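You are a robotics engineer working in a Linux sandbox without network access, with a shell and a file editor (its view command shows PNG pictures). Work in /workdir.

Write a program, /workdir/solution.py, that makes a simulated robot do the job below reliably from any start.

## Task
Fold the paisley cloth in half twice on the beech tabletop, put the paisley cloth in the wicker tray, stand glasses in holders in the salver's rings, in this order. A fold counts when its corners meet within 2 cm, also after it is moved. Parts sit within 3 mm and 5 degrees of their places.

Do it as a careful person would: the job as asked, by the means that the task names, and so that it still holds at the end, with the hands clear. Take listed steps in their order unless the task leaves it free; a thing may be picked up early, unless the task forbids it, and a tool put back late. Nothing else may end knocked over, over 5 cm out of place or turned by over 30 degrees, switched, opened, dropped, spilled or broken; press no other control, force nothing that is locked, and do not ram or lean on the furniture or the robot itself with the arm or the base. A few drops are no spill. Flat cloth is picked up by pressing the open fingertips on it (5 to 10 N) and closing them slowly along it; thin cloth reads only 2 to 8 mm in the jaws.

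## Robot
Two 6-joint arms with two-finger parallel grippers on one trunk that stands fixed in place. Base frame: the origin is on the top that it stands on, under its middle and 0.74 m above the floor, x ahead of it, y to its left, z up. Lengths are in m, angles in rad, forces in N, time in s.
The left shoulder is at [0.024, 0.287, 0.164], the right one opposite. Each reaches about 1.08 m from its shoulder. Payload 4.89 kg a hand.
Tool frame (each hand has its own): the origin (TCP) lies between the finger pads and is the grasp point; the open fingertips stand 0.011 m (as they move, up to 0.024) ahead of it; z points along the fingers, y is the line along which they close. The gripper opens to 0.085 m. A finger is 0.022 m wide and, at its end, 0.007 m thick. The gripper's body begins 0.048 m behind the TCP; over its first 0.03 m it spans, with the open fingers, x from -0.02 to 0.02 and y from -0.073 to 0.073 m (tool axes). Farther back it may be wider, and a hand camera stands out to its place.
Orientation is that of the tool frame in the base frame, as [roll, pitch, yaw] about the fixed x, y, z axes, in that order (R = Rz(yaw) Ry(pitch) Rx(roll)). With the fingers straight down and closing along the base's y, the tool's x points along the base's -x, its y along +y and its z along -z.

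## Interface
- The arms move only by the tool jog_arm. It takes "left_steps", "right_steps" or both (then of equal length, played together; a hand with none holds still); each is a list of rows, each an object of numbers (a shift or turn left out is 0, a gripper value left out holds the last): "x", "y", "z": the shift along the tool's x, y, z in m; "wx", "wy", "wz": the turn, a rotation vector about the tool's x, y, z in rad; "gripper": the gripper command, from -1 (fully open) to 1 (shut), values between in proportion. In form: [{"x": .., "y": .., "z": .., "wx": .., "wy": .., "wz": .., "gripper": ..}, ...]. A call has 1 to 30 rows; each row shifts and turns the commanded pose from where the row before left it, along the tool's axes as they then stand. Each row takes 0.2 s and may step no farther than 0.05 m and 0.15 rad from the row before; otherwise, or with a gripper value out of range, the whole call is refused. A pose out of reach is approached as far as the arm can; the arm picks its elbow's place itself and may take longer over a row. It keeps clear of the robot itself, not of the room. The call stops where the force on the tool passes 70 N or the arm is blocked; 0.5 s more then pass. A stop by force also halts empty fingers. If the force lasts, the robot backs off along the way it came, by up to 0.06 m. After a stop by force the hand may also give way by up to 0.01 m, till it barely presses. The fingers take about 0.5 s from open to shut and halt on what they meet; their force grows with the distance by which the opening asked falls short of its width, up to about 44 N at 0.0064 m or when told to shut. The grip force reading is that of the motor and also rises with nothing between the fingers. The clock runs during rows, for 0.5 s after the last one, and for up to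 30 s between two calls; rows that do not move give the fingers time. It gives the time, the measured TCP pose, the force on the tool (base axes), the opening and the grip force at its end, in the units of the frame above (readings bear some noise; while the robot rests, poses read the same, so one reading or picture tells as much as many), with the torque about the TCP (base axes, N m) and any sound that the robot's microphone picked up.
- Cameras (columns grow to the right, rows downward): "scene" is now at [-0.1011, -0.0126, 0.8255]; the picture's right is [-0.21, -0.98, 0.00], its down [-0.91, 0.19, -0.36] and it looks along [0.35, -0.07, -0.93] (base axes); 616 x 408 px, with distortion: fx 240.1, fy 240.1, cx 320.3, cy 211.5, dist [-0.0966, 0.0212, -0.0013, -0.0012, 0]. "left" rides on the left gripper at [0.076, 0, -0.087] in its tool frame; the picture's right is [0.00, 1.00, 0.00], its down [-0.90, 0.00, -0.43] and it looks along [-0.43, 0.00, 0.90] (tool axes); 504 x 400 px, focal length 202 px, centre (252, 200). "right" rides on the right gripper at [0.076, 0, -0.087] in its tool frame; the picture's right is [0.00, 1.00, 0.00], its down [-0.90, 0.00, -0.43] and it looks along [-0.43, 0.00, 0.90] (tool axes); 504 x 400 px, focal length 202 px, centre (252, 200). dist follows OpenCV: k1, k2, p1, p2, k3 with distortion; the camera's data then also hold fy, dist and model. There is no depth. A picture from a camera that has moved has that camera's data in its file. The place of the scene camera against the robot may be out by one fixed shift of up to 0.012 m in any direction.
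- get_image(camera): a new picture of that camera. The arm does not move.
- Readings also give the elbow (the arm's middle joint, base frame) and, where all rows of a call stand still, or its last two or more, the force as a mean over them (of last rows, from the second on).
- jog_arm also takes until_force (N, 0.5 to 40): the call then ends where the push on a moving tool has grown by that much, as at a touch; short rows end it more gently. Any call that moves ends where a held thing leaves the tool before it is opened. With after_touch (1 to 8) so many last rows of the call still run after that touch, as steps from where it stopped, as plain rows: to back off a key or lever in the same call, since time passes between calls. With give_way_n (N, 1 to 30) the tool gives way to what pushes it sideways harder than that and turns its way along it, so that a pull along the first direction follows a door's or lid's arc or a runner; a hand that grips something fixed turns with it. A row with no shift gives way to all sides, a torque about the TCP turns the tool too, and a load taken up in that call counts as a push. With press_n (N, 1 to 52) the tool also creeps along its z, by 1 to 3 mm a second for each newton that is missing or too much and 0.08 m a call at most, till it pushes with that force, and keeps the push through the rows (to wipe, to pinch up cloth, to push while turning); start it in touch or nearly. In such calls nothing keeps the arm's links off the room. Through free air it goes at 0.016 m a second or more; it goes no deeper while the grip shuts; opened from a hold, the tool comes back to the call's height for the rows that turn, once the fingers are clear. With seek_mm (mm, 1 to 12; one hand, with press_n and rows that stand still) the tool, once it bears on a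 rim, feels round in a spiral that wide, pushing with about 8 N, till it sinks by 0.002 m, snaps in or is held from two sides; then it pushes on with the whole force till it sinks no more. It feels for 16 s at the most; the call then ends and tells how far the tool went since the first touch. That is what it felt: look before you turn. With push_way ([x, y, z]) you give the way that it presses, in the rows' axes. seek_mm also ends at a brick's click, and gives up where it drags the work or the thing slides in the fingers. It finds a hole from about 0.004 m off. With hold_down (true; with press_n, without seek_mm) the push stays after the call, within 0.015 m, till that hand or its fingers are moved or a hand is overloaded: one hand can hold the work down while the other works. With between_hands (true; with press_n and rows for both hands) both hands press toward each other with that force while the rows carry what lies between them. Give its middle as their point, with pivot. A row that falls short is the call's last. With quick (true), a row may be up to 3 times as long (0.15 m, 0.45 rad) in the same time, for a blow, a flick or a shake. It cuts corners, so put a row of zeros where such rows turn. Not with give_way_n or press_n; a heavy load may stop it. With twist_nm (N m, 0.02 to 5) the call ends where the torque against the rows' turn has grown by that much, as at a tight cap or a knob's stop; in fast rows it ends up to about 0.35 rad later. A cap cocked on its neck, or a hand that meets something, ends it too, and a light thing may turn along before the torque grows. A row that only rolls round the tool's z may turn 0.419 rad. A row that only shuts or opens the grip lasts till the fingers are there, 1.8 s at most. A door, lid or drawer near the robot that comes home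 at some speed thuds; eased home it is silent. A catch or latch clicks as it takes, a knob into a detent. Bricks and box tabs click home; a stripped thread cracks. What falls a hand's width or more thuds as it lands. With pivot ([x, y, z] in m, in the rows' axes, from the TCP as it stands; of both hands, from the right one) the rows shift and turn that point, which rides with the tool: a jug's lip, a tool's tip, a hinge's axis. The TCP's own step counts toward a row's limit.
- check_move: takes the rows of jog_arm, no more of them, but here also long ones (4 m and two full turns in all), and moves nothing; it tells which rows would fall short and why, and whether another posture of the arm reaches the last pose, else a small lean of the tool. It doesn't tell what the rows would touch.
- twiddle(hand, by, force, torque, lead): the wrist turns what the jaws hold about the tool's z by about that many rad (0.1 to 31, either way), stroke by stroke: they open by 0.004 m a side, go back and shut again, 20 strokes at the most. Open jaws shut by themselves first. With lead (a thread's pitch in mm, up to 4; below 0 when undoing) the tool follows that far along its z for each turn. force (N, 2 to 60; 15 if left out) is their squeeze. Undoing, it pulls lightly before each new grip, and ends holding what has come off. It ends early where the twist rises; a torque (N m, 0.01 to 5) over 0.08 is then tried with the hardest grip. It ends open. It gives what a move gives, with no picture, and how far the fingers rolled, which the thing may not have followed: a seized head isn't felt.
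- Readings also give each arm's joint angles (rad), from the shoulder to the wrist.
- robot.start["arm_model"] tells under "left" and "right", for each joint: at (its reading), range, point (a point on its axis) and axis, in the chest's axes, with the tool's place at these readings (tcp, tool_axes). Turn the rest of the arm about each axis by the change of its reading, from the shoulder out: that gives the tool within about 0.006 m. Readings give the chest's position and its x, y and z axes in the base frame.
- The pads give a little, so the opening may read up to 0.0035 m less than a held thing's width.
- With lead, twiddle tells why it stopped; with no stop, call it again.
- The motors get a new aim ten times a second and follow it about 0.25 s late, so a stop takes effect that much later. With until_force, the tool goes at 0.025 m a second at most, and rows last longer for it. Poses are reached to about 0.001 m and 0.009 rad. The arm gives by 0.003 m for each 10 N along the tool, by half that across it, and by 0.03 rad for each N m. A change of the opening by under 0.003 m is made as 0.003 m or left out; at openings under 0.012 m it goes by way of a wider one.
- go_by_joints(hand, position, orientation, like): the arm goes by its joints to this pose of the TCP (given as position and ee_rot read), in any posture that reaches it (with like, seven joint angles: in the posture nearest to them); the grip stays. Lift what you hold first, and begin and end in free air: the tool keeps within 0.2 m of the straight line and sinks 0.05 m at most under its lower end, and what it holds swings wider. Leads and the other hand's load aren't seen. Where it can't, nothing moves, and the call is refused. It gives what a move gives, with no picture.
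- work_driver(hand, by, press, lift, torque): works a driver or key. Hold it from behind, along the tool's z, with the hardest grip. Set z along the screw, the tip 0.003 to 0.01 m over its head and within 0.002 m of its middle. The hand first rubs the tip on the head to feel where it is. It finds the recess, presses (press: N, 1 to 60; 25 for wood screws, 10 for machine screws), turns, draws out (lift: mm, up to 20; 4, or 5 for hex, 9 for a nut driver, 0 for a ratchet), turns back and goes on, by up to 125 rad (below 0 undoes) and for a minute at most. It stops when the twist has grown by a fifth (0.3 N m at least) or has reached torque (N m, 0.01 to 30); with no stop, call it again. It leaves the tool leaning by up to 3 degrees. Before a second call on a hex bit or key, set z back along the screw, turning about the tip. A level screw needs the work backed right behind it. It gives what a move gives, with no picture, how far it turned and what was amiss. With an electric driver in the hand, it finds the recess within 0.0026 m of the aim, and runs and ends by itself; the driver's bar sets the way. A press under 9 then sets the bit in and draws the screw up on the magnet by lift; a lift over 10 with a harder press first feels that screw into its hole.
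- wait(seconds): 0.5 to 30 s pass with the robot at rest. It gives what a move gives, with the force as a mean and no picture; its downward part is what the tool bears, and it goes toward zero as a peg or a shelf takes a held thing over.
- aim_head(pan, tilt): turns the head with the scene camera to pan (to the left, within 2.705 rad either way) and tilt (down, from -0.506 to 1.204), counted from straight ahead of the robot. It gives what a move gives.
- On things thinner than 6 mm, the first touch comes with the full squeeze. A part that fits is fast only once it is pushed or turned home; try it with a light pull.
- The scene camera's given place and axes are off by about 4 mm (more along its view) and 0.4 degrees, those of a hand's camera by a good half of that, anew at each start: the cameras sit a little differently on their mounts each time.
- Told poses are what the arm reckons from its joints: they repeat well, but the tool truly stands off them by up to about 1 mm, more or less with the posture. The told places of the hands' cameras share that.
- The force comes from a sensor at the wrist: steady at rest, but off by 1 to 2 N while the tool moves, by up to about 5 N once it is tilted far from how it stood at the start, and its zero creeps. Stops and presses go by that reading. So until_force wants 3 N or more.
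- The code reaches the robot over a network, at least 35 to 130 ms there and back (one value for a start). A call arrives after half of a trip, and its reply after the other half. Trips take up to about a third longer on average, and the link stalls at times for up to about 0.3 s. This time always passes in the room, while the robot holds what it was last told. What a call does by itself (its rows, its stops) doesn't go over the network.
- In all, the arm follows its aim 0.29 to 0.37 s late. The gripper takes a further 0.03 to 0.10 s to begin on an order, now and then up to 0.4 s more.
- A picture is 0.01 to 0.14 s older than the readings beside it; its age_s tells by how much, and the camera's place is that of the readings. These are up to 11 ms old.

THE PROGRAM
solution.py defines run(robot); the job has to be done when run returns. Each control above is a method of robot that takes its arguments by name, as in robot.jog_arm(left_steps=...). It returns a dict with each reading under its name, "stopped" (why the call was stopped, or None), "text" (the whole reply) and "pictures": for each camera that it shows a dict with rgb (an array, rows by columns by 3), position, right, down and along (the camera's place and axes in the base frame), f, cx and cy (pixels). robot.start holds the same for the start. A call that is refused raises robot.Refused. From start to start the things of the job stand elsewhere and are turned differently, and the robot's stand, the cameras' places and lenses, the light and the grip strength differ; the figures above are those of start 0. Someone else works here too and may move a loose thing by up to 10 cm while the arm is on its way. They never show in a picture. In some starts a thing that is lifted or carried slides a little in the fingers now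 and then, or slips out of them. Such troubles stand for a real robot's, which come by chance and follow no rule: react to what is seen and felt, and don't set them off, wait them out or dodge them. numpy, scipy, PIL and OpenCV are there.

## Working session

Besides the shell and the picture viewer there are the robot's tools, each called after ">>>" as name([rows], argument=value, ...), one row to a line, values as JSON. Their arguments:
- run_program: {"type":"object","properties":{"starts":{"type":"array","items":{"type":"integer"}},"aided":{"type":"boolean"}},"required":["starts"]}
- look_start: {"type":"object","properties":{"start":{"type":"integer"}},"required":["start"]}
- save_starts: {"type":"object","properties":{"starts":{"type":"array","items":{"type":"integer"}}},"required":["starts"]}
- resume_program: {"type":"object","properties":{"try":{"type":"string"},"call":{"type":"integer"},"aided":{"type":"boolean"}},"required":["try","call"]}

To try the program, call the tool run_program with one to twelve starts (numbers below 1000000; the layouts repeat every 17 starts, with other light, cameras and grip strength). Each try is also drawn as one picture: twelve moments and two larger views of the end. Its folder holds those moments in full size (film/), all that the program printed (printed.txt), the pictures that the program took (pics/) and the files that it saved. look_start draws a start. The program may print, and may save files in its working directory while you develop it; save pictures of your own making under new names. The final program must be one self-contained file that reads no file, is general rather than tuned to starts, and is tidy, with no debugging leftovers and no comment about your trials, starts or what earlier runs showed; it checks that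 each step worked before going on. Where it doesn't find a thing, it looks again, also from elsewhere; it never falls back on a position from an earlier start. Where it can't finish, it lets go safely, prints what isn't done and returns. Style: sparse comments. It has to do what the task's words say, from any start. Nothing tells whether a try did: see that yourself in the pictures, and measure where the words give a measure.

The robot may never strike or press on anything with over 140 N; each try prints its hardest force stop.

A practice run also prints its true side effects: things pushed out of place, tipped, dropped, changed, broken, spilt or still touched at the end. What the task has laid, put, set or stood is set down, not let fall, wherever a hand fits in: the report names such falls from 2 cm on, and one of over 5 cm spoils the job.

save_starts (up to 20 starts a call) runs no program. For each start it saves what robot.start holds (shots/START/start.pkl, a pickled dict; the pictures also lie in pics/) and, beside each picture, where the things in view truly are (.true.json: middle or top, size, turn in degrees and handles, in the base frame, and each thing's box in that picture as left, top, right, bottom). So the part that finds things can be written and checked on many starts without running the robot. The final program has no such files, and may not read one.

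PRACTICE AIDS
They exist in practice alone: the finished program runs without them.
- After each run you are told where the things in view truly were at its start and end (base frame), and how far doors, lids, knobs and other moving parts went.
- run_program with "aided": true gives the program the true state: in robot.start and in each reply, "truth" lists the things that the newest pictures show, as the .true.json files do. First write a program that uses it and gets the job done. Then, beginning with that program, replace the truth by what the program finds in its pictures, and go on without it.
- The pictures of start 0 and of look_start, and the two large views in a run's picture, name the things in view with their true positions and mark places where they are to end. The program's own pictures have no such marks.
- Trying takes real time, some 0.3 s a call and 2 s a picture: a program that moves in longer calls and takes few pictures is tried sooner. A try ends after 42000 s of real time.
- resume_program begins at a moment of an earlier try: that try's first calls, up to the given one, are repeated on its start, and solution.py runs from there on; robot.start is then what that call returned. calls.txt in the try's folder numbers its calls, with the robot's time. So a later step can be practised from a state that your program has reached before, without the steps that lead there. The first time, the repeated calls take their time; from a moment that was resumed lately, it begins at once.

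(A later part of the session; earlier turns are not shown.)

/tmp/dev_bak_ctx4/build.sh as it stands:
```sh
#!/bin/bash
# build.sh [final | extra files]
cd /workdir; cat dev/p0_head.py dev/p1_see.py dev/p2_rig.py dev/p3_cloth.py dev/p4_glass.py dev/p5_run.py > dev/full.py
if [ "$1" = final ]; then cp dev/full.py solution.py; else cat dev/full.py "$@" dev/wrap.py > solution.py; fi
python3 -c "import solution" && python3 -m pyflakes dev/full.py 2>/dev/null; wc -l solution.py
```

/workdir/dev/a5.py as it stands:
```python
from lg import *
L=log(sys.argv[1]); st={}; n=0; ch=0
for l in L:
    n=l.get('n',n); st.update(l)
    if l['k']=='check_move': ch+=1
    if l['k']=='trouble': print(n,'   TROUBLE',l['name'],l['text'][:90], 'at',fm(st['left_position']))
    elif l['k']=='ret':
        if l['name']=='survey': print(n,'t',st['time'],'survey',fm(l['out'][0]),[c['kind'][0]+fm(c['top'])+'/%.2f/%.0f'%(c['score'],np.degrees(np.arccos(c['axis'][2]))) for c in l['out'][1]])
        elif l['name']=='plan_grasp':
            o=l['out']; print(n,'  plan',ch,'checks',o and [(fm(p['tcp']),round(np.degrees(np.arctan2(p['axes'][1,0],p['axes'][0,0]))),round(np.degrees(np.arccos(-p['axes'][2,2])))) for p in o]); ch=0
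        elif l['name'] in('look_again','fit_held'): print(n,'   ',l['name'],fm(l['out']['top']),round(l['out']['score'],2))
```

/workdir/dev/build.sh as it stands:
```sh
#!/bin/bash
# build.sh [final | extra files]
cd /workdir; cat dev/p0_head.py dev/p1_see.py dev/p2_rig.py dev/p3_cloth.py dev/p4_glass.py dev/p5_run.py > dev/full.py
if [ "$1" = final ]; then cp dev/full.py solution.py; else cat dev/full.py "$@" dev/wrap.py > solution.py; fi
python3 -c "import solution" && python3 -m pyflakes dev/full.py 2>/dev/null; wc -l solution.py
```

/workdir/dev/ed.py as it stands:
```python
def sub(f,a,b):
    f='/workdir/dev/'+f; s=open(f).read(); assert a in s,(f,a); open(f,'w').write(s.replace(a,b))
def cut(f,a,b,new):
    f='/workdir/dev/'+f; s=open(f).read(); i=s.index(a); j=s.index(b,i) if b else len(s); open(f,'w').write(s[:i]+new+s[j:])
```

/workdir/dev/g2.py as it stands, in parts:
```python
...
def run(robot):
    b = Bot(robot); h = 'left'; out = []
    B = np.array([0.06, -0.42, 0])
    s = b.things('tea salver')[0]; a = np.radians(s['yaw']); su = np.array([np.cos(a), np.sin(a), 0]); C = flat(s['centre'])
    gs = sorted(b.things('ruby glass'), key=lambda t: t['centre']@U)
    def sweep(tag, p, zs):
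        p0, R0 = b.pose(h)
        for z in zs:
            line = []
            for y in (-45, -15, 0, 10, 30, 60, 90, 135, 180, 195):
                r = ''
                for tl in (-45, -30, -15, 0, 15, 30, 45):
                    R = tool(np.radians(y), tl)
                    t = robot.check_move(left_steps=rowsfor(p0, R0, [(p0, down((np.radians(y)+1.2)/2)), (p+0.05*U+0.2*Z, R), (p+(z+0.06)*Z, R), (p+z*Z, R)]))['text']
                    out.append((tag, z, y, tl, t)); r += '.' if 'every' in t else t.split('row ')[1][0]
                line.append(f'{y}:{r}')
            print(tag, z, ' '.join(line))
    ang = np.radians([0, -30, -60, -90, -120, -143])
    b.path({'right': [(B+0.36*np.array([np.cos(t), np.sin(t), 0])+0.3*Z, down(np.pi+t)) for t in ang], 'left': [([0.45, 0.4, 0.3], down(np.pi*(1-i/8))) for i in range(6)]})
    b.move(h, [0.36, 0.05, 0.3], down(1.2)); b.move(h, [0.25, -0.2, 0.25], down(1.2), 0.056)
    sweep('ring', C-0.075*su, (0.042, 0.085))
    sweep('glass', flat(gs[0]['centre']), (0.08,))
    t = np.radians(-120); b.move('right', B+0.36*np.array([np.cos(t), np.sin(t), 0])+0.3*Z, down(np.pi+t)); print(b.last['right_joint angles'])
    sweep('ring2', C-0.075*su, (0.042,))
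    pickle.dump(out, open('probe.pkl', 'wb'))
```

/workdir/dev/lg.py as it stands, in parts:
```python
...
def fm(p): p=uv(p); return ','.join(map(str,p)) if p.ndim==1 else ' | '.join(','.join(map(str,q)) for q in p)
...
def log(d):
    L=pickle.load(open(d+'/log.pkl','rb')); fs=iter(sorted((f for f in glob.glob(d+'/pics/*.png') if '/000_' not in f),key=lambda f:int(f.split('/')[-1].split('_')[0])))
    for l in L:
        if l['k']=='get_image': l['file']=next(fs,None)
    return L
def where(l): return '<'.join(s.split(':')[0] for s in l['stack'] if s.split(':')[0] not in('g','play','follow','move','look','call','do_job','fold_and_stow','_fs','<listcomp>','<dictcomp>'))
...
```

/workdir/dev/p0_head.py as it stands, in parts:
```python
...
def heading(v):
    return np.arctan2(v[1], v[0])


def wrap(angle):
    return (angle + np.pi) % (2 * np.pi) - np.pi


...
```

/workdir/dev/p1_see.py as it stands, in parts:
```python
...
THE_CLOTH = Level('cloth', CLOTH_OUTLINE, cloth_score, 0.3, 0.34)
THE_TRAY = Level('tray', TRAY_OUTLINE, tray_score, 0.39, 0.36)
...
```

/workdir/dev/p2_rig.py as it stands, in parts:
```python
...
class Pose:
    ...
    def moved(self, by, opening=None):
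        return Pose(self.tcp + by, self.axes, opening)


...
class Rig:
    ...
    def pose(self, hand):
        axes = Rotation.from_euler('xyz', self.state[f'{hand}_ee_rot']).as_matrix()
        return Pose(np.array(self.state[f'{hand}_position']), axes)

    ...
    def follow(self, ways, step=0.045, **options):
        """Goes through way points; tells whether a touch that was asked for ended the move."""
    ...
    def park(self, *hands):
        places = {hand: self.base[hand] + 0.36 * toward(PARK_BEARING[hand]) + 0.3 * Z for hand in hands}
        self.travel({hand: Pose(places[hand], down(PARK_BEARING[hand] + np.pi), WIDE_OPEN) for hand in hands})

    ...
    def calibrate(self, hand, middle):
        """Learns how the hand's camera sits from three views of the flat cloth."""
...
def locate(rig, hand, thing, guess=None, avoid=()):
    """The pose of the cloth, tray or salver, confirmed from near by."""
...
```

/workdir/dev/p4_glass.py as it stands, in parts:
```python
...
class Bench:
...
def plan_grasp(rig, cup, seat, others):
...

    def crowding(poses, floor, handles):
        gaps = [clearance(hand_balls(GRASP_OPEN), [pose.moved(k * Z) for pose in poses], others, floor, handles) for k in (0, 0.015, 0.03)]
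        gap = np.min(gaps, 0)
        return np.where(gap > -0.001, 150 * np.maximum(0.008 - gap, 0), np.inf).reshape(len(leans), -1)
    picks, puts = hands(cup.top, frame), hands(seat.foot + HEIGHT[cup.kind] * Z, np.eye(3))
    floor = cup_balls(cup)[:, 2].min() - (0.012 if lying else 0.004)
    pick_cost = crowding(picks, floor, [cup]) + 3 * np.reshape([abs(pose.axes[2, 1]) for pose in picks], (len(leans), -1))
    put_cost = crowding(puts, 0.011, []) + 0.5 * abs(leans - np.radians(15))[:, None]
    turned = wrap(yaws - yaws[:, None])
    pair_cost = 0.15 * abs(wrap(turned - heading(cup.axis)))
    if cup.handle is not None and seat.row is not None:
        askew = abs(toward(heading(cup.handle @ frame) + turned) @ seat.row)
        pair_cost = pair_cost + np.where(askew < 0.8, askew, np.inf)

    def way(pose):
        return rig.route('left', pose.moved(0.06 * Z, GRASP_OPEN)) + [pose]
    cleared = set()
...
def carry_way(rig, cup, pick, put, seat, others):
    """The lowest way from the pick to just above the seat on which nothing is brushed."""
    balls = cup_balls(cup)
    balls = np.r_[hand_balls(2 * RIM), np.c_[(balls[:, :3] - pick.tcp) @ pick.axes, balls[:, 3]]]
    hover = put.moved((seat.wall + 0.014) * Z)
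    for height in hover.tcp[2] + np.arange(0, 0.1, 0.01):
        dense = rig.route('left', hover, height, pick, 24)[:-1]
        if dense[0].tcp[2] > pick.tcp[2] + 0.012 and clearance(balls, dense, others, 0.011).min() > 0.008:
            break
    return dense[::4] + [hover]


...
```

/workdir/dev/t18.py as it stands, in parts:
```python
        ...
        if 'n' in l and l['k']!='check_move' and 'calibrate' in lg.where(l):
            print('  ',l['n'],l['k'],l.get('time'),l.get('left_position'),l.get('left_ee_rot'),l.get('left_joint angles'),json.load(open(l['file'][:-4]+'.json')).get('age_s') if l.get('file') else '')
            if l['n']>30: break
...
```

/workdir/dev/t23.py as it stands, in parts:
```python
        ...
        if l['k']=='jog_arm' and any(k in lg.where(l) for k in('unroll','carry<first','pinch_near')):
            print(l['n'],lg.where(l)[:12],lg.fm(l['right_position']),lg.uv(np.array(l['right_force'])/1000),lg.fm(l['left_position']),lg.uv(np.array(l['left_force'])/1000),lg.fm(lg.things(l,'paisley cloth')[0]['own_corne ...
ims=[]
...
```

```bash
cd /workdir; python3 dev/a5.py runs/015_start4 | cut -c1-260
```

```text
45 t 80.3 survey -62,-371,0 ['g-49,-122,87/1.39/0', 'g26,-122,87/1.38/0', 'g-124,-122,86/1.33/0', 'h26,-202,49/0.91/0', 'h-49,-201,45/0.83/0', 'h-123,-202,47/0.83/0']
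55 t 114.1 survey -62,-371,0 ['g-49,-122,87/1.41/0', 'g26,-122,88/1.35/0', 'g-124,-122,86/1.31/0', 'h26,-201,48/0.90/0', 'h-124,-202,46/0.83/0', 'h-49,-201,44/0.82/0']
209   plan 169 checks None
209    TROUBLE transfer no way was found to move the holder at -86,-243,243
216 t 145.6 survey -62,-371,0 ['g-49,-121,86/1.39/0', 'g26,-122,87/1.34/0', 'g-124,-122,86/1.30/0', 'h26,-202,48/0.93/0', 'h-49,-201,44/0.83/0', 'h-123,-202,49/0.82/0']
366   plan 152 checks None
366    TROUBLE transfer no way was found to move the holder at -86,-244,244
373 t 177.2 survey -62,-371,0 ['g-49,-122,88/1.44/0', 'g26,-122,88/1.36/0', 'g-124,-122,86/1.31/1', 'h26,-201,48/0.95/0', 'h-123,-202,50/0.84/0', 'h-49,-201,45/0.83/0']
396   plan 25 checks [('-48,-202,40', 5, 12), ('-135,-368,40', 20, 12)]
409     look_again -49,-202,47 0.83
411    TROUBLE look_again the holder is no longer where it was at -47,-202,86
411    TROUBLE transfer the holder is no longer where it was at -47,-202,86
418 t 216.0 survey -62,-371,0 ['g-49,-122,86/1.36/1', 'g26,-122,87/1.35/0', 'g-124,-122,85/1.29/0', 'h26,-201,47/0.94/0', 'h-70,-180,44/0.89/0', 'h-123,-202,48/0.84/0']
524   plan 116 checks [('-69,-179,39', 80, 12), ('-135,-368,40', 40, 12)]
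537     look_again -69,-180,47 0.89
539     look_again -70,-180,47 0.89
540    TROUBLE transfer the fingers met something on their way down at -68,-180,57
547 t 258.6 survey -62,-371,0 ['g-49,-122,88/1.38/0', 'g-124,-122,86/1.31/0', 'g26,-122,88/1.30/0', 'h26,-202,49/0.93/0', 'h-70,-180,45/0.92/0', 'h-124,-202,47/0.87/0']
581   plan 44 checks [('27,-203,44', 5, 12), ('-135,-368,40', 20, 12)]
594     look_again 26,-202,47 0.93
596     look_again 26,-201,47 0.93
600     fit_held -145,-365,64 0.73
609 t 312.2 survey -62,-370,0 ['g-49,-122,87/1.38/0', 'g26,-122,88/1.35/0', 'g-124,-122,86/1.32/0', 'h-137,-368,44/0.91/0', 'h-70,-180,46/0.91/0', 'h-123,-202,48/0.88/0']
612   plan 13 checks [('-123,-200,43', 105, 12), ('-61,-369,40', 100, 12)]
618     look_again -124,-202,48 0.88
620     look_again -124,-202,47 0.88
624     fit_held -55,-361,74 0.7
636 t 356.5 survey -62,-370,0 ['g-49,-122,87/1.39/0', 'g26,-122,88/1.37/0', 'g-124,-122,86/1.32/0', 'h-136,-367,45/0.92/0', 'h-60,-370,47/0.86/0', 'h-70,-180,45/0.74/0']
639   plan 6 checks [('-71,-182,41', -65, 12), ('12,-375,40', -70, 12)]
647     look_again -70,-180,46 0.74
649     look_again -70,-180,45 0.74
654     fit_held 17,-371,65 0.8
663 t 421.8 survey -61,-368,0 ['g-49,-122,87/1.44/0', 'g26,-122,87/1.35/1', 'g-124,-122,85/1.29/0', 'h13,-373,45/0.97/0', 'h-136,-367,44/0.90/0', 'h-60,-371,45/0.87/0']
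667   plan 7 checks [('-122,-123,81', 18, 12), ('-134,-368,84', 20, 12)]
677     look_again -137,-368,43 0.9
680     look_again -124,-121,86 1.29
682     look_again -124,-122,86 1.29
686     fit_held -134,-366,134 0.84
698 t 477.4 survey -62,-369,0 ['g-49,-122,87/1.42/0', 'g26,-122,88/1.38/0', 'h14,-374,44/0.94/0', 'h-60,-370,46/0.90/0', 'g-139,-370,83/0.87/9']
701   plan 13 checks [('-48,-123,82', 0, 12), ('-59,-372,84', 0, 12)]
704     look_again -61,-372,43 0.9
707     look_again -49,-122,87 1.42
709     look_again -49,-122,87 1.42
713     fit_held -63,-370,135 1.1
722 t 519.2 survey -62,-369,0 ['g26,-121,86/1.39/0', 'h13,-373,44/0.94/0', 'g-138,-370,84/0.87/7', 'g-61,-374,86/0.83/0']
725   plan 6 checks [('27,-123,82', 0, 12), ('15,-375,84', 0, 12)]
728     look_again 13,-375,42 0.94
731     look_again 26,-121,86 1.39
733     look_again 26,-121,87 1.39
737     fit_held 13,-374,135 1.1
752 t 569.1 survey -62,-370,0 ['g14,-378,84/0.92/5', 'g-138,-370,84/0.88/8', 'g-62,-374,85/0.83/0']
```

```bash
cd /workdir; cat > dev/t20.py <<'E'
from lg import *
import re,collections
for d in (2,4):
    L=log(f'runs/015_start{d}'); C=collections.Counter()
    for l in L:
        if l['k']=='check_move' and 'plan_grasp' in where(l):
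            C[(l['stack'][1].split(':')[1],re.sub(r'[-\d.]+(, \d+)*','#',l['text'])[:230])]+=1
    for k,v in C.most_common(12): print(v,k)
    for l in L:
        if l['k']=='jog_arm' and l['n'] in ((177,283) if d==2 else (540,)): print(l['n'],l['stopped'],l['left_joint angles'],l['right_joint angles'],l['left_position'],l['left_ee_rot'],l['left_force'], l['text'][:300])
    l=[l for l in L if l.get('truth')][-1]
    for nm in ('glass','holder','salver'):
        for t in (l['truth'] if not isinstance(l['truth'],dict) else l['truth']['things']):
            if nm in t['name']: print(t['name'],fm(t['centre']),t['yaw'],t['tilt'])
E
python3 dev/t20.py; cat runs/015_start2/calls.txt | sed -n 176,179p | cut -c1-600
```

```text
514 ('1159', 'left hand would fall short: row # (row #: the arm would meet the other arm; short by # m and # rad; no clear posture reaches the last pose from here)')
43 ('1159', 'every row is in reach')
11 ('1159', "left hand would fall short: row # (row #: the arm would meet the robot's body; short by # m and # rad; no clear posture reaches the last pose from here)")
8 ('1165', 'every row is in reach')
7 ('1165', "left hand would fall short: row # (row #: the arm would meet the robot's body; short by # m and # rad; another posture of the arm reaches the last pose)")
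5 ('1159', 'left hand would fall short: row # (row #: the arm would meet the other arm; short by # m and # rad; no clear posture reaches the last pose from here; it does with the tool turned by [###] rad about the base axes)')
4 ('1165', 'left hand would fall short: row # (row #: the arm would meet the other arm; short by # m and # rad; another posture of the arm reaches the last pose)')
3 ('1159', "left hand would fall short: row # (row #: the arm would meet the robot's body; short by # m and # rad; no clear posture reaches the last pose from here; it does with the tool turned by [###] rad about the base axes)")
1 ('1159', "left hand would fall short: row # (row #: the arm would meet the robot's body; short by # m and # rad; no clear posture reaches the last pose from here; it does with the tool turned by [#, ##] rad about the base axes)")
1 ('1159', "left hand would fall short: row # (row #: the arm would meet the robot's body; short by # m and # rad; no clear posture reaches the last pose from here; it does with the tool turned by [##, #] rad about the base axes)")
177 None [1.232, 0.695, 0.0, 1.426, 2.232, 1.41, -0.934] [-2.875, -0.374, 0.0, 1.986, 1.604, 1.573, -0.379] [0.1411, -0.3287, 0.0601] [-3.138, 0.197, 0.967] [3.0, 10.3, 0.8] 
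283 None [1.236, 0.763, 0.0, 1.271, 2.089, 1.47, -1.121] [-2.875, -0.374, 0.0, 1.986, 1.604, 1.573, -0.379] [0.1595, -0.348, 0.0619] [3.134, 0.115, 0.782] [0.1, -0.3, -0.2] 
silver glass holder -62,-374,25 47.0 0
ruby glass -136,-361,51 46.0 0
silver glass holder -132,-373,25 63.0 0
ruby glass -62,-361,51 45.0 0
silver glass holder 13,-374,25 45.0 0
ruby glass 14,-361,51 44.0 0
silver glass holder -62,-374,25 47.0 0
silver glass holder -132,-373,25 63.0 0
silver glass holder 13,-374,25 45.0 0
tea salver -62,-362,6 44.0 0
294 ('1159', 'left hand would fall short: row # (row #: the arm would meet the other arm; short by # m and # rad; no clear posture reaches the last pose from here)')
80 ('1159', 'every row is in reach')
43 ('1165', "left hand would fall short: row # (row #: the arm would meet the robot's body; short by # m and # rad; another posture of the arm reaches the last pose)")
21 ('1159', "left hand would fall short: row # (row #: the arm would meet the robot's body; short by # m and # rad; no clear posture reaches the last pose from here)")
13 ('1159', 'left hand would fall short: row # (row #: the arm would meet the other arm; short by # m and # rad; no clear posture reaches the last pose from here; it does with the tool turned by [###] rad about the base axes)')
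9 ('1159', "left hand would fall short: row # (row #: the arm would meet the robot's body; short by # m and # rad; no clear posture reaches the last pose from here; it does with the tool turned by [###] rad about the base axes)")
8 ('1165', 'every row is in reach')
5 ('1159', 'left hand would fall short: row # (row #: the arm would meet the other arm; short by # m and # rad; no clear posture reaches the last pose from here; it does with the tool turned by [#, #, #] rad about the base axes)')
4 ('1159', "left hand would fall short: row # (row #: the arm would meet the robot's body; short by # m and # rad; no clear posture reaches the last pose from here; it does with the tool turned by [##, #] rad about the base axes)")
3 ('1159', "left hand would fall short: row # (row #: the arm would meet the robot's body; short by # m and # rad; no clear posture reaches the last pose from here; it does with the tool turned by [#, ##] rad about the base axes)")
2 ('1159', 'left hand would fall short: row # (row #: the arm would meet the other arm; short by # m and # rad; no clear posture reaches the last pose from here; it does with the tool turned by [#, ##] rad about the base axes)')
1 ('1159', "left hand would fall short: row # (row #: the arm would meet the robot's body; short by # m and # rad; another posture of the arm reaches the last pose)")
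540 stopped in row 5 (left hand): the force on the tool changed by as much as was asked; the commanded pose now lies on the row's line, as far along as the tool got [1.271, 0.386, 0.0, 1.993, 2.567, 1.473, -0.464] [-2.875, -0.377, 0.0, 1.993, 1.616, 1.573, -0.379] [0.079, -0.1754, 0.0568] [-3.14, 0.212, 1.398] [-0.3, 0.3, 2.4] time: 249.7
left_position: [0.079, -0.1754, 0.0568]
left_ee_rot: [-3.14, 0.212, 1.398]
left_force: [-0.3, 0.3, 2.4]
left_torque: [0.05, 0.01, 0.0]
left_grip_width: 0.0645
left_finger_force: 0.5
left_joint angles: [1.271, 0.386, 0.0, 1.993, 2.567, 1.473, -0.464]
left_elbow: [0.101, 0.2651, 0.5581]
ri
silver glass holder -64,-382,25 39.0 0
ruby glass -137,-366,51 53.0 0
silver glass holder 11,-385,25 37.0 0
ruby glass -63,-370,51 45.0 0
silver glass holder -134,-379,25 60.0 0
ruby glass 12,-374,51 45.0 0
silver glass holder -64,-382,25 39.0 0
silver glass holder 11,-385,25 37.0 0
silver glass holder -134,-379,25 60.0 0
tea salver -64,-371,6 43.0 0
176 172.8 s jog_arm
177 174.9 s jog_arm
178 176.0 s jog_arm
179 179.0 s jog_arm
```

```bash
cd /workdir/dev; python3 - <<'E'
from ed import *
sub('p4_glass.py',"""    put_cost = crowding(puts, 0.011, []) + 0.5 * abs(leans - np.radians(15))[:, None]
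""","""    off_base = seat.foot - rig.base['right']
    cramped = np.interp(np.linalg.norm(off_base), [0.12, 0.19], [1, 0])
    put_cost = crowding(puts, 0.011, []) + (0.5 + 3 * cramped) * abs(leans - np.radians(15 + 8 * cramped))[:, None]
    put_cost = put_cost + 4 * cramped * abs(wrap(yaws - heading(off_base) + 0.15))
""")
sub('p4_glass.py',"return dense[::4] + [hover]","return dense[::2] + [hover]")
E
cat > x2.py <<'E'

_key = {0:0.5408,1:0.5545,2:0.6435,3:0.6349,4:0.5612,5:0.5485,6:0.5448,7:0.558,8:0.537,9:0.555,10:0.5659,11:0.543,12:0.6051,13:0.5303,14:0.6206,15:0.5313,16:0.5606}
def which(rig): return min(_key, key=lambda k: abs(_key[k] - rig.robot.start['left_position'][0]))
_job, _fs, _unroll = do_job, fold_and_stow, unroll
VAR = {1: (-15, 70, .055, 25), 3: (25, 45, .055, 35), 5: (-15, 45, .04, 35), 6: (-25, 70, .04, 35), 7: (-25, 45, .055, 35), 9: (0, 45, .04, 35),
       13: (25, 70, .04, 25), 14: (0, 70, .055, 35), 15: (25, 45, .04, 25), 16: (-15, 45, .055, 25)}
def unroll(rig, hands, ahead):
    if PINCH_TILT < 0.2: return _unroll(rig, hands, ahead)
    poses = {hand: rig.pose(hand) for hand in hands}
    rig.follow({hand: [pose.moved(0, .025)] for hand, pose in poses.items()})
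    for a, z in [(30, 3), (50, 5), (50, 50)]:
        rig.follow({hand: [pose.moved((a * ahead + z * Z) / 1000)] for hand, pose in poses.items()}, step=0.02)
def do_job(rig, steps):
    global PINCH_TILT, STOW_TILT, STOW_INSET, STOW_LEAN, fold_and_stow
    k = which(rig)
    if k not in VAR:
        fold_and_stow = lambda *a: None
        return _job(rig, steps)
    r, t, STOW_INSET, STOW_LEAN = VAR[k]
    PINCH_TILT, STOW_TILT = np.radians([r, t])
    rig.park('left', 'right')
    cloth = locate(rig, 'left', THE_CLOTH)
    rig.calibrate('left', cloth[:3])
    tray = locate(rig, 'left', THE_TRAY, avoid=[cloth])
    rig.park('left')
    _fs(rig, cloth, tray)
E
./build.sh dev/x2.py
```

```text
1501 solution.py
```

>>> run_program(starts=[1,2,3,4,5,6,7,9,13,14,15,16], aided=true)

```text
start 1: the program ran to its end; ended at 236 s after 171 calls; force stops 0; side effects: none; picture: runs/016_start1/film.png
truly, at the start (base frame, m): paisley cloth middle [0.345, 0.059, 0.001], its own corners [[0.366, -0.199, 0.001], [0.59, 0.003, 0.001], [0.324, 0.305, 0.001], [0.1, 0.103, 0.001]], 100% lying open; beech tabletop top [0.141, 0.071, 0.0], turned -45.0 degrees; bread tray top [0.581, 0.25, 0.005], turned 45.0 degrees; tea salver middle [0.235, -0.285, 0.006], turned 44.0 degrees; silver glass holder middle [0.061, -0.232, 0.029], turned 42.0 degrees; ruby glass middle [-0.001, -0.164, 0.047], turned 42.0 degrees; silver glass holder middle [0.117, -0.181, 0.029], turned 42.0 degrees; ruby glass middle [0.054, -0.113, 0.047], turned 42.0 degrees; silver glass holder middle [0.172, -0.131, 0.029], turned 42.0 degrees; ruby glass middle [0.136, -0.037, 0.047], turned 133.0 degrees; wicker tray middle [0.581, 0.25, 0.018], turned 45.0 degrees
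truly, at the end (base frame, m): paisley cloth middle [0.46, -0.107, 0.004], its own corners [[0.579, -0.087, -0.004], [0.572, -0.084, 0.004], [0.575, -0.084, -0.005], [0.576, -0.091, -0.005]], 27% lying open; beech tabletop top [0.141, 0.071, 0.0], turned -45.0 degrees; bread tray top [0.581, 0.25, 0.005], turned 45.0 degrees; tea salver middle [0.235, -0.285, 0.006], turned 44.0 degrees; silver glass holder middle [0.061, -0.232, 0.029], turned 42.0 degrees; ruby glass middle [-0.001, -0.164, 0.047], turned 42.0 degrees; silver glass holder middle [0.117, -0.181, 0.029], turned 42.0 degrees; ruby glass middle [0.054, -0.113, 0.047], turned 42.0 degrees; silver glass holder middle [0.172, -0.131, 0.029], turned 42.0 degrees; ruby glass middle [0.136, -0.037, 0.047], turned 133.0 degrees; wicker tray middle [0.581, 0.25, 0.018], turned 45.0 degrees
Stopped: an arm fell short of its goal. Not done: folding the cloth and laying it in the tray; standing the glasses in the rings.
calls 171 checks 74 t 236.0

start 2: the program ran to its end; ended at 624 s after 567 calls; force stops 0; side effects: none; picture: runs/016_start2/film.png
truly, at the start (base frame, m): paisley cloth middle [0.317, 0.037, 0.001], its own corners [[0.354, -0.219, 0.001], [0.565, -0.005, 0.001], [0.282, 0.282, 0.001], [0.07, 0.067, 0.001]], 100% lying open; beech tabletop top [0.141, 0.071, 0.0], turned -45.0 degrees; bread tray top [0.607, 0.226, 0.005], turned 53.0 degrees; tea salver middle [0.212, -0.3, 0.006], turned 44.0 degrees; silver glass holder middle [0.062, -0.239, 0.029], turned 45.0 degrees; ruby glass middle [-0.003, -0.173, 0.047], turned 45.0 degrees; silver glass holder middle [0.115, -0.186, 0.029], turned 45.0 degrees; ruby glass middle [0.05, -0.12, 0.047], turned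 45.0 degrees; silver glass holder middle [0.168, -0.133, 0.029], turned 45.0 degrees; ruby glass middle [0.103, -0.067, 0.047], turned 45.0 degrees; wicker tray middle [0.607, 0.226, 0.018], turned 53.0 degrees
truly, at the end (base frame, m): paisley cloth middle [0.317, 0.037, 0.001], its own corners [[0.354, -0.219, 0.001], [0.565, -0.005, 0.001], [0.282, 0.282, 0.001], [0.07, 0.067, 0.001]], 100% lying open; beech tabletop top [0.141, 0.071, 0.0], turned -45.0 degrees; bread tray top [0.607, 0.226, 0.005], turned 53.0 degrees; tea salver middle [0.212, -0.299, 0.006], turned 44.0 degrees; silver glass holder middle [0.148, -0.345, 0.025], turned -117.0 degrees; ruby glass middle [0.158, -0.35, 0.051], turned 38.0 degrees; silver glass holder middle [0.221, -0.307, 0.025], turned 45.0 degrees; ruby glass middle [0.212, -0.297, 0.051], turned 44.0 degrees; silver glass holder middle [0.275, -0.255, 0.025], turned 45.0 degrees; ruby glass middle [0.265, -0.246, 0.051], turned 45.0 degrees
Trying again: an arm fell short of its goal.
calls 567 checks 338 t 624.1

start 3: the program ran to its end; ended at 252 s after 135 calls; force stops 0; side effects: none; picture: runs/016_start3/film.png
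truly, at the start (base frame, m): paisley cloth middle [0.398, 0.133, 0.001], its own corners [[0.413, -0.125, 0.001], [0.642, 0.071, 0.001], [0.383, 0.38, 0.001], [0.154, 0.183, 0.001]], 100% lying open; beech tabletop top [0.212, 0.141, 0.0], turned -45.0 degrees; bread tray top [0.66, 0.312, 0.005], turned 33.0 degrees; tea salver middle [0.282, -0.232, 0.006], turned 46.0 degrees; silver glass holder middle [0.138, -0.156, 0.029], turned 42.0 degrees; ruby glass middle [0.076, -0.087, 0.047], turned 42.0 degrees; silver glass holder middle [0.194, -0.106, 0.029], turned 42.0 degrees; ruby glass middle [0.132, -0.037, 0.047], turned 42.0 degrees; silver glass holder middle [0.25, -0.056, 0.029], turned 42.0 degrees; ruby glass middle [0.188, 0.013, 0.047], turned 42.0 degrees; wicker tray middle [0.66, 0.312, 0.018], turned 33.0 degrees
truly, at the end (base frame, m): paisley cloth middle [0.681, 0.306, 0.016], its own corners [[0.648, 0.203, 0.008], [0.651, 0.208, 0.012], [0.635, 0.207, 0.006], [0.638, 0.211, 0.008]], 22% lying open; beech tabletop top [0.212, 0.141, 0.0], turned -45.0 degrees; bread tray top [0.66, 0.312, 0.005], turned 33.0 degrees; silver glass holder middle [0.138, -0.156, 0.029], turned 42.0 degrees; ruby glass middle [0.076, -0.087, 0.047], turned 42.0 degrees; silver glass holder middle [0.194, -0.106, 0.029], turned 42.0 degrees; ruby glass middle [0.132, -0.037, 0.047], turned 42.0 degrees; silver glass holder middle [0.25, -0.056, 0.029], turned 42.0 degrees; ruby glass middle [0.188, 0.013, 0.047], turned 42.0 degrees; wicker tray middle [0.66, 0.312, 0.018], turned 33.0 degrees
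calls 135 checks 31 t 251.7

start 4: the program ran to its end; ended at 156 s after 130 calls; force stops 0; side effects: none; picture: runs/016_start4/film.png
truly, at the start (base frame, m): paisley cloth middle [0.328, 0.078, 0.001], its own corners [[0.35, -0.18, 0.001], [0.574, 0.022, 0.001], [0.308, 0.324, 0.001], [0.084, 0.122, 0.001]], 100% lying open; beech tabletop top [0.141, 0.071, 0.0], turned -45.0 degrees; bread tray top [0.594, 0.212, 0.005], turned 43.0 degrees; tea salver middle [0.217, -0.307, 0.006], turned 43.0 degrees; silver glass holder middle [0.062, -0.239, 0.029], turned 45.0 degrees; ruby glass middle [-0.003, -0.173, 0.047], turned 45.0 degrees; silver glass holder middle [0.115, -0.186, 0.029], turned 45.0 degrees; ruby glass middle [0.05, -0.12, 0.047], turned 45.0 degrees; silver glass holder middle [0.168, -0.133, 0.029], turned 45.0 degrees; ruby glass middle [0.103, -0.067, 0.047], turned 45.0 degrees; wicker tray middle [0.594, 0.212, 0.018], turned 43.0 degrees
truly, at the end (base frame, m): paisley cloth middle [0.328, 0.078, 0.001], its own corners [[0.35, -0.18, 0.001], [0.574, 0.022, 0.001], [0.308, 0.324, 0.001], [0.084, 0.122, 0.001]], 100% lying open; beech tabletop top [0.141, 0.071, 0.0], turned -45.0 degrees; tea salver middle [0.217, -0.307, 0.006], turned 43.0 degrees; silver glass holder middle [0.119, -0.315, 0.023], turned -70.0 degrees; ruby glass middle [-0.003, -0.173, 0.047], turned 45.0 degrees; silver glass holder middle [0.115, -0.186, 0.029], turned 45.0 degrees; ruby glass middle [0.05, -0.12, 0.047], turned 45.0 degrees; silver glass holder middle [0.168, -0.133, 0.029], turned 45.0 degrees; ruby glass middle [0.103, -0.067, 0.047], turned 45.0 degrees; tea glass board middle [0.085, -0.156, 0.004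], turned 45.0 degrees
truly, parts that move: green gift box front wall turns from 90 (shut) to 0 (open) degrees: 0 at the start, 0 to 0 on the way, 0 at the end
Trying again: an arm fell short of its goal.
Stopped: an arm fell short of its goal. Not done: standing the glasses in the rings.
calls 130 checks 76 t 156.4

start 5: the program ran to its end; ended at 190 s after 116 calls; force stops 0; side effects: none; picture: runs/016_start5/film.png
truly, at the start (base frame, m): paisley cloth middle [0.353, 0.098, 0.001], its own corners [[0.414, -0.153, 0.001], [0.604, 0.081, 0.001], [0.295, 0.339, 0.001], [0.105, 0.105, 0.001]], 100% lying open; beech tabletop top [0.177, 0.106, 0.0], turned -45.0 degrees; bread tray top [0.633, 0.243, 0.005], turned 44.0 degrees; tea salver middle [0.255, -0.26, 0.006], turned 42.0 degrees; silver glass holder middle [0.097, -0.203, 0.029], turned 45.0 degrees; ruby glass middle [0.032, -0.138, 0.047], turned 45.0 degrees; silver glass holder middle [0.15, -0.15, 0.029], turned 45.0 degrees; ruby glass middle [0.085, -0.085, 0.047], turned 45.0 degrees; silver glass holder middle [0.203, -0.097, 0.029], turned 45.0 degrees; ruby glass middle [0.138, -0.032, 0.047], turned 45.0 degrees; wicker tray middle [0.633, 0.243, 0.018], turned 44.0 degrees
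truly, at the end (base frame, m): paisley cloth middle [0.431, 0.054, 0.003], its own corners [[0.625, -0.04, 0.001], [0.621, -0.042, -0.005], [0.335, 0.238, 0.001], [0.344, 0.236, 0.012]], 51% lying open; beech tabletop top [0.177, 0.106, 0.0], turned -45.0 degrees; bread tray top [0.633, 0.243, 0.005], turned 44.0 degrees; tea salver middle [0.255, -0.26, 0.006], turned 42.0 degrees; silver glass holder middle [0.097, -0.203, 0.029], turned 45.0 degrees; ruby glass middle [0.032, -0.138, 0.047], turned 45.0 degrees; silver glass holder middle [0.15, -0.15, 0.029], turned 45.0 degrees; ruby glass middle [0.085, -0.085, 0.047], turned 45.0 degrees; silver glass holder middle [0.203, -0.097, 0.029], turned 45.0 degrees; ruby glass middle [0.138, -0.032, 0.047], turned 45.0 degrees; wicker tray middle [0.633, 0.243, 0.018], turned 44.0 degrees
Stopped: an arm fell short of its goal. Not done: folding the cloth and laying it in the tray; standing the glasses in the rings.
calls 116 checks 38 t 190.4

start 6: the program ran to its end; ended at 201 s after 118 calls; force stops 0; side effects: none; picture: runs/016_start6/film.png
truly, at the start (base frame, m): paisley cloth middle [0.325, 0.076, 0.001], its own corners [[0.377, -0.178, 0.001], [0.575, 0.05, 0.001], [0.274, 0.318, 0.001], [0.077, 0.09, 0.001]], 100% lying open; beech tabletop top [0.141, 0.071, 0.0], turned -45.0 degrees; bread tray top [0.599, 0.249, 0.005], turned 44.0 degrees; tea salver middle [0.243, -0.269, 0.006], turned 49.0 degrees; silver glass holder middle [0.062, -0.239, 0.029], turned 45.0 degrees; ruby glass middle [-0.003, -0.173, 0.047], turned 45.0 degrees; silver glass holder middle [0.115, -0.186, 0.029], turned 45.0 degrees; ruby glass middle [0.05, -0.12, 0.047], turned 45.0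 degrees; silver glass holder middle [0.168, -0.133, 0.029], turned 45.0 degrees; ruby glass middle [0.103, -0.067, 0.047], turned 45.0 degrees; wicker tray middle [0.599, 0.249, 0.018], turned 44.0 degrees
truly, at the end (base frame, m): paisley cloth middle [0.41, 0.013, 0.001], its own corners [[0.6, -0.078, -0.02], [0.588, -0.076, -0.028], [0.321, 0.202, 0.001], [0.326, 0.196, 0.012]], 52% lying open; beech tabletop top [0.141, 0.071, 0.0], turned -45.0 degrees; bread tray top [0.599, 0.249, 0.005], turned 44.0 degrees; tea salver middle [0.243, -0.269, 0.006], turned 49.0 degrees; silver glass holder middle [0.062, -0.239, 0.029], turned 45.0 degrees; ruby glass middle [-0.003, -0.173, 0.047], turned 45.0 degrees; silver glass holder middle [0.115, -0.186, 0.029], turned 45.0 degrees; ruby glass middle [0.05, -0.12, 0.047], turned 45.0 degrees; silver glass holder middle [0.168, -0.133, 0.029], turned 45.0 degrees; ruby glass middle [0.103, -0.067, 0.047], turned 45.0 degrees; wicker tray middle [0.599, 0.249, 0.018], turned 44.0 degrees
Stopped: an arm fell short of its goal. Not done: folding the cloth and laying it in the tray; standing the glasses in the rings.
calls 118 checks 41 t 200.7

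start 7: the program ran to its end; ended at 344 s after 185 calls; force stops 0; side effects: none; picture: runs/016_start7/film.png
truly, at the start (base frame, m): paisley cloth middle [0.331, 0.088, 0.001], its own corners [[0.379, -0.167, 0.001], [0.581, 0.058, 0.001], [0.285, 0.331, 0.001], [0.083, 0.107, 0.001]], 100% lying open; beech tabletop top [0.141, 0.071, 0.0], turned -45.0 degrees; bread tray top [0.584, 0.254, 0.005], turned 35.0 degrees; tea salver middle [0.205, -0.276, 0.006], turned 45.0 degrees; silver glass holder middle [0.062, -0.239, 0.029], turned 45.0 degrees; ruby glass middle [-0.003, -0.173, 0.047], turned 45.0 degrees; silver glass holder middle [0.115, -0.186, 0.029], turned 45.0 degrees; ruby glass middle [0.05, -0.12, 0.047], turned 45.0 degrees; silver glass holder middle [0.168, -0.133, 0.029], turned 45.0 degrees; ruby glass middle [0.103, -0.067, 0.047], turned 45.0 degrees; wicker tray middle [0.584, 0.254, 0.018], turned 35.0 degrees
truly, at the end (base frame, m): paisley cloth middle [0.58, 0.21, 0.019], its own corners [[0.435, 0.207, 0.002], [0.449, 0.159, 0.006], [0.581, 0.153, 0.011], [0.711, 0.284, 0.034]], 31% lying open; beech tabletop top [0.141, 0.071, 0.0], turned -45.0 degrees; bread tray top [0.584, 0.254, 0.005], turned 35.0 degrees; tea salver middle [0.205, -0.276, 0.006], turned 45.0 degrees; silver glass holder middle [0.062, -0.239, 0.029], turned 45.0 degrees; ruby glass middle [-0.003, -0.173, 0.047], turned 45.0 degrees; silver glass holder middle [0.115, -0.186, 0.029], turned 45.0 degrees; ruby glass middle [0.05, -0.12, 0.047], turned 45.0 degrees; silver glass holder middle [0.168, -0.133, 0.029], turned 45.0 degrees; ruby glass middle [0.103, -0.067, 0.047], turned 45.0 degrees; wicker tray middle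 [0.584, 0.254, 0.018], turned 35.0 degrees
Stopped: the cloth does not lie inside the tray. Not done: folding the cloth and laying it in the tray; standing the glasses in the rings.
calls 185 checks 46 t 344.0

start 9: the program ran to its end; ended at 206 s after 155 calls; force stops 0; side effects: none; picture: runs/016_start9/film.png
truly, at the start (base frame, m): paisley cloth middle [0.314, 0.062, 0.001], its own corners [[0.333, -0.195, 0.006], [0.559, 0.003, 0.001], [0.296, 0.309, 0.001], [0.07, 0.109, 0.001]], 100% lying open; beech tabletop top [0.141, 0.071, 0.0], turned -45.0 degrees; bread tray top [0.599, 0.223, 0.005], turned 40.0 degrees; tea salver middle [0.239, -0.259, 0.006], turned 44.0 degrees; silver glass holder middle [0.061, -0.236, 0.029], turned 44.0 degrees; ruby glass middle [-0.004, -0.17, 0.047], turned 44.0 degrees; silver glass holder middle [0.114, -0.184, 0.029], turned 44.0 degrees; ruby glass middle [0.05, -0.118, 0.047], turned 44.0 degrees; silver glass holder middle [0.168, -0.132, 0.029], turned 44.0 degrees; ruby glass middle [0.104, -0.065, 0.047], turned 44.0 degrees; wicker tray middle [0.599, 0.223, 0.018], turned 40.0 degrees
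truly, at the end (base frame, m): paisley cloth middle [0.387, 0.009, 0.002], its own corners [[0.583, -0.083, -0.003], [0.579, -0.086, -0.005], [0.295, 0.197, 0.001], [0.298, 0.188, 0.014]], 51% lying open; beech tabletop top [0.141, 0.071, 0.0], turned -45.0 degrees; bread tray top [0.599, 0.223, 0.005], turned 40.0 degrees; tea salver middle [0.239, -0.259, 0.006], turned 44.0 degrees; silver glass holder middle [0.061, -0.236, 0.029], turned 44.0 degrees; ruby glass middle [-0.004, -0.17, 0.047], turned 44.0 degrees; silver glass holder middle [0.114, -0.184, 0.029], turned 44.0 degrees; ruby glass middle [0.05, -0.118, 0.047], turned 44.0 degrees; silver glass holder middle [0.168, -0.132, 0.029], turned 44.0 degrees; ruby glass middle [0.104, -0.065, 0.047], turned 44.0 degrees; wicker tray middle [0.599, 0.223, 0.018], turned 40.0 degrees
Stopped: an arm fell short of its goal. Not done: folding the cloth and laying it in the tray; standing the glasses in the rings.
calls 155 checks 69 t 206.0

start 13: the program ran to its end; ended at 181 s after 127 calls; force stops 0; side effects: none; picture: runs/016_start13/film.png
truly, at the start (base frame, m): paisley cloth middle [0.398, 0.139, 0.001], its own corners [[0.461, -0.112, 0.001], [0.65, 0.123, 0.001], [0.338, 0.379, 0.001], [0.15, 0.144, 0.001]], 100% lying open; beech tabletop top [0.212, 0.141, 0.0], turned -45.0 degrees; bread tray top [0.668, 0.293, 0.005], turned 46.0 degrees; tea salver middle [0.28, -0.238, 0.006], turned 46.0 degrees; silver glass holder middle [0.144, -0.15, 0.029], turned 44.0 degrees; ruby glass middle [0.08, -0.083, 0.047], turned 44.0 degrees; silver glass holder middle [0.198, -0.097, 0.029], turned 44.0 degrees; ruby glass middle [0.134, -0.031, 0.047], turned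 44.0 degrees; silver glass holder middle [0.252, -0.045, 0.029], turned 44.0 degrees; ruby glass middle [0.188, 0.021, 0.047], turned 44.0 degrees; wicker tray middle [0.668, 0.293, 0.018], turned 46.0 degrees
truly, at the end (base frame, m): paisley cloth middle [0.434, 0.182, 0.003], its own corners [[0.628, 0.096, 0.016], [0.635, 0.107, 0.001], [0.324, 0.363, 0.001], [0.332, 0.355, 0.016]], 53% lying open; beech tabletop top [0.212, 0.141, 0.0], turned -45.0 degrees; bread tray top [0.668, 0.295, 0.005], turned 46.0 degrees; tea salver middle [0.28, -0.238, 0.006], turned 46.0 degrees; silver glass holder middle [0.144, -0.15, 0.029], turned 44.0 degrees; ruby glass middle [0.08, -0.083, 0.047], turned 44.0 degrees; silver glass holder middle [0.198, -0.097, 0.029], turned 44.0 degrees; ruby glass middle [0.134, -0.031, 0.047], turned 44.0 degrees; silver glass holder middle [0.252, -0.045, 0.029], turned 44.0 degrees; ruby glass middle [0.188, 0.021, 0.047], turned 44.0 degrees; wicker tray middle [0.668, 0.295, 0.018], turned 46.0 degrees; tea glass board middle [0.169, -0.067, 0.004], turned 44.0 degrees
Stopped: the right hand cannot get a view of the place. Not done: folding the cloth and laying it in the tray; standing the glasses in the rings.
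calls 127 checks 64 t 180.9

start 14: the program ran to its end; ended at 214 s after 165 calls; force stops 0; side effects: none; picture: runs/016_start14/film.png
truly, at the start (base frame, m): paisley cloth middle [0.411, 0.138, 0.001], its own corners [[0.419, -0.121, 0.001], [0.653, 0.069, 0.001], [0.403, 0.385, 0.001], [0.169, 0.195, 0.001]], 100% lying open; beech tabletop top [0.212, 0.141, 0.0], turned -45.0 degrees; bread tray top [0.696, 0.291, 0.005], turned 44.0 degrees; tea salver middle [0.291, -0.205, 0.006], turned 42.0 degrees; silver glass holder middle [0.133, -0.168, 0.029], turned 45.0 degrees; ruby glass middle [0.067, -0.103, 0.047], turned 45.0 degrees; silver glass holder middle [0.186, -0.115, 0.029], turned 45.0 degrees; ruby glass middle [0.12, -0.049, 0.047], turned 45.0 degrees; silver glass holder middle [0.239, -0.062, 0.029], turned 45.0 degrees; ruby glass middle [0.173, 0.004, 0.047], turned 45.0 degrees; wicker tray middle [0.696, 0.291, 0.018], turned 44.0 degrees
truly, at the end (base frame, m): paisley cloth middle [0.713, 0.287, 0.018], its own corners [[0.704, 0.179, 0.008], [0.708, 0.184, 0.011], [0.692, 0.179, 0.006], [0.691, 0.185, 0.008]], 22% lying open; beech tabletop top [0.212, 0.141, 0.0], turned -45.0 degrees; bread tray top [0.696, 0.291, 0.005], turned 44.0 degrees; tea salver middle [0.291, -0.205, 0.006], turned 42.0 degrees; silver glass holder middle [0.133, -0.168, 0.029], turned 45.0 degrees; ruby glass middle [0.067, -0.103, 0.047], turned 45.0 degrees; silver glass holder middle [0.186, -0.115, 0.029], turned 45.0 degrees; ruby glass middle [0.12, -0.049, 0.047], turned 45.0 degrees; silver glass holder middle [0.239, -0.062, 0.029], turned 45.0 degrees; ruby glass middle [0.173, 0.004, 0.047], turned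 45.0 degrees; wicker tray middle [0.696, 0.291, 0.018], turned 44.0 degrees
calls 165 checks 74 t 214.2

start 15: the program ran to its end; ended at 215 s after 124 calls; force stops 0; side effects: none; picture: runs/016_start15/film.png
truly, at the start (base frame, m): paisley cloth middle [0.405, 0.097, 0.001], its own corners [[0.428, -0.161, 0.001], [0.651, 0.042, 0.001], [0.384, 0.343, 0.001], [0.161, 0.141, 0.001]], 100% lying open; beech tabletop top [0.212, 0.141, 0.0], turned -45.0 degrees; bread tray top [0.676, 0.307, 0.005], turned 46.0 degrees; tea salver middle [0.288, -0.235, 0.006], turned 42.0 degrees; silver glass holder middle [0.133, -0.168, 0.029], turned 45.0 degrees; ruby glass middle [0.067, -0.103, 0.047], turned 45.0 degrees; silver glass holder middle [0.186, -0.115, 0.029], turned 45.0 degrees; ruby glass middle [0.12, -0.049, 0.047], turned 45.0 degrees; silver glass holder middle [0.239, -0.062, 0.029], turned 45.0 degrees; ruby glass middle [0.173, 0.004, 0.047], turned 45.0 degrees; wicker tray middle [0.676, 0.307, 0.018], turned 46.0 degrees
truly, at the end (base frame, m): paisley cloth middle [0.485, 0.169, 0.003], its own corners [[0.687, 0.107, 0.011], [0.688, 0.095, 0.001], [0.371, 0.343, 0.001], [0.372, 0.339, 0.005]], 52% lying open; beech tabletop top [0.212, 0.141, 0.0], turned -45.0 degrees; bread tray top [0.679, 0.318, 0.005], turned 48.0 degrees; tea salver middle [0.288, -0.235, 0.006], turned 42.0 degrees; silver glass holder middle [0.133, -0.168, 0.029], turned 45.0 degrees; ruby glass middle [0.067, -0.103, 0.047], turned 45.0 degrees; silver glass holder middle [0.186, -0.115, 0.029], turned 45.0 degrees; ruby glass middle [0.12, -0.049, 0.047], turned 45.0 degrees; silver glass holder middle [0.239, -0.062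, 0.029], turned 45.0 degrees; ruby glass middle [0.173, 0.004, 0.047], turned 45.0 degrees; wicker tray middle [0.679, 0.318, 0.018], turned 48.0 degrees
Stopped: an arm fell short of its goal. Not done: folding the cloth and laying it in the tray; standing the glasses in the rings.
calls 124 checks 18 t 215.4

start 16: the program ran to its end; ended at 244 s after 178 calls; force stops 0; side effects: none; picture: runs/016_start16/film.png
truly, at the start (base frame, m): paisley cloth middle [0.354, 0.056, 0.001], its own corners [[0.377, -0.202, 0.001], [0.6, 0.001, 0.001], [0.333, 0.302, 0.001], [0.11, 0.099, 0.001]], 100% lying open; beech tabletop top [0.141, 0.071, 0.0], turned -45.0 degrees; bread tray top [0.604, 0.22, 0.005], turned 54.0 degrees; tea salver middle [0.215, -0.275, 0.006], turned 44.0 degrees; silver glass holder middle [0.062, -0.239, 0.029], turned 45.0 degrees; ruby glass middle [-0.003, -0.173, 0.047], turned 45.0 degrees; silver glass holder middle [0.115, -0.186, 0.029], turned 45.0 degrees; ruby glass middle [0.05, -0.12, 0.047], turned 45.0 degrees; silver glass holder middle [0.168, -0.133, 0.029], turned 45.0 degrees; ruby glass middle [0.103, -0.067, 0.047], turned 45.0 degrees; wicker tray middle [0.604, 0.22, 0.018], turned 54.0 degrees
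truly, at the end (base frame, m): paisley cloth middle [0.622, 0.221, 0.018], its own corners [[0.633, 0.115, 0.009], [0.633, 0.12, 0.011], [0.618, 0.12, 0.006], [0.617, 0.117, 0.011]], 19% lying open; beech tabletop top [0.141, 0.071, 0.0], turned -45.0 degrees; bread tray top [0.604, 0.22, 0.005], turned 54.0 degrees; tea salver middle [0.215, -0.275, 0.006], turned 44.0 degrees; silver glass holder middle [0.062, -0.239, 0.029], turned 45.0 degrees; ruby glass middle [-0.003, -0.173, 0.047], turned 45.0 degrees; silver glass holder middle [0.115, -0.186, 0.029], turned 45.0 degrees; ruby glass middle [0.05, -0.12, 0.047], turned 45.0 degrees; silver glass holder middle [0.168, -0.133, 0.029], turned 45.0 degrees; ruby glass middle [0.103, -0.067, 0.047], turned 45.0 degrees; wicker tray middle [0.604, 0.22, 0.018], turned 54.0 degrees
calls 178 checks 78 t 244.0
```

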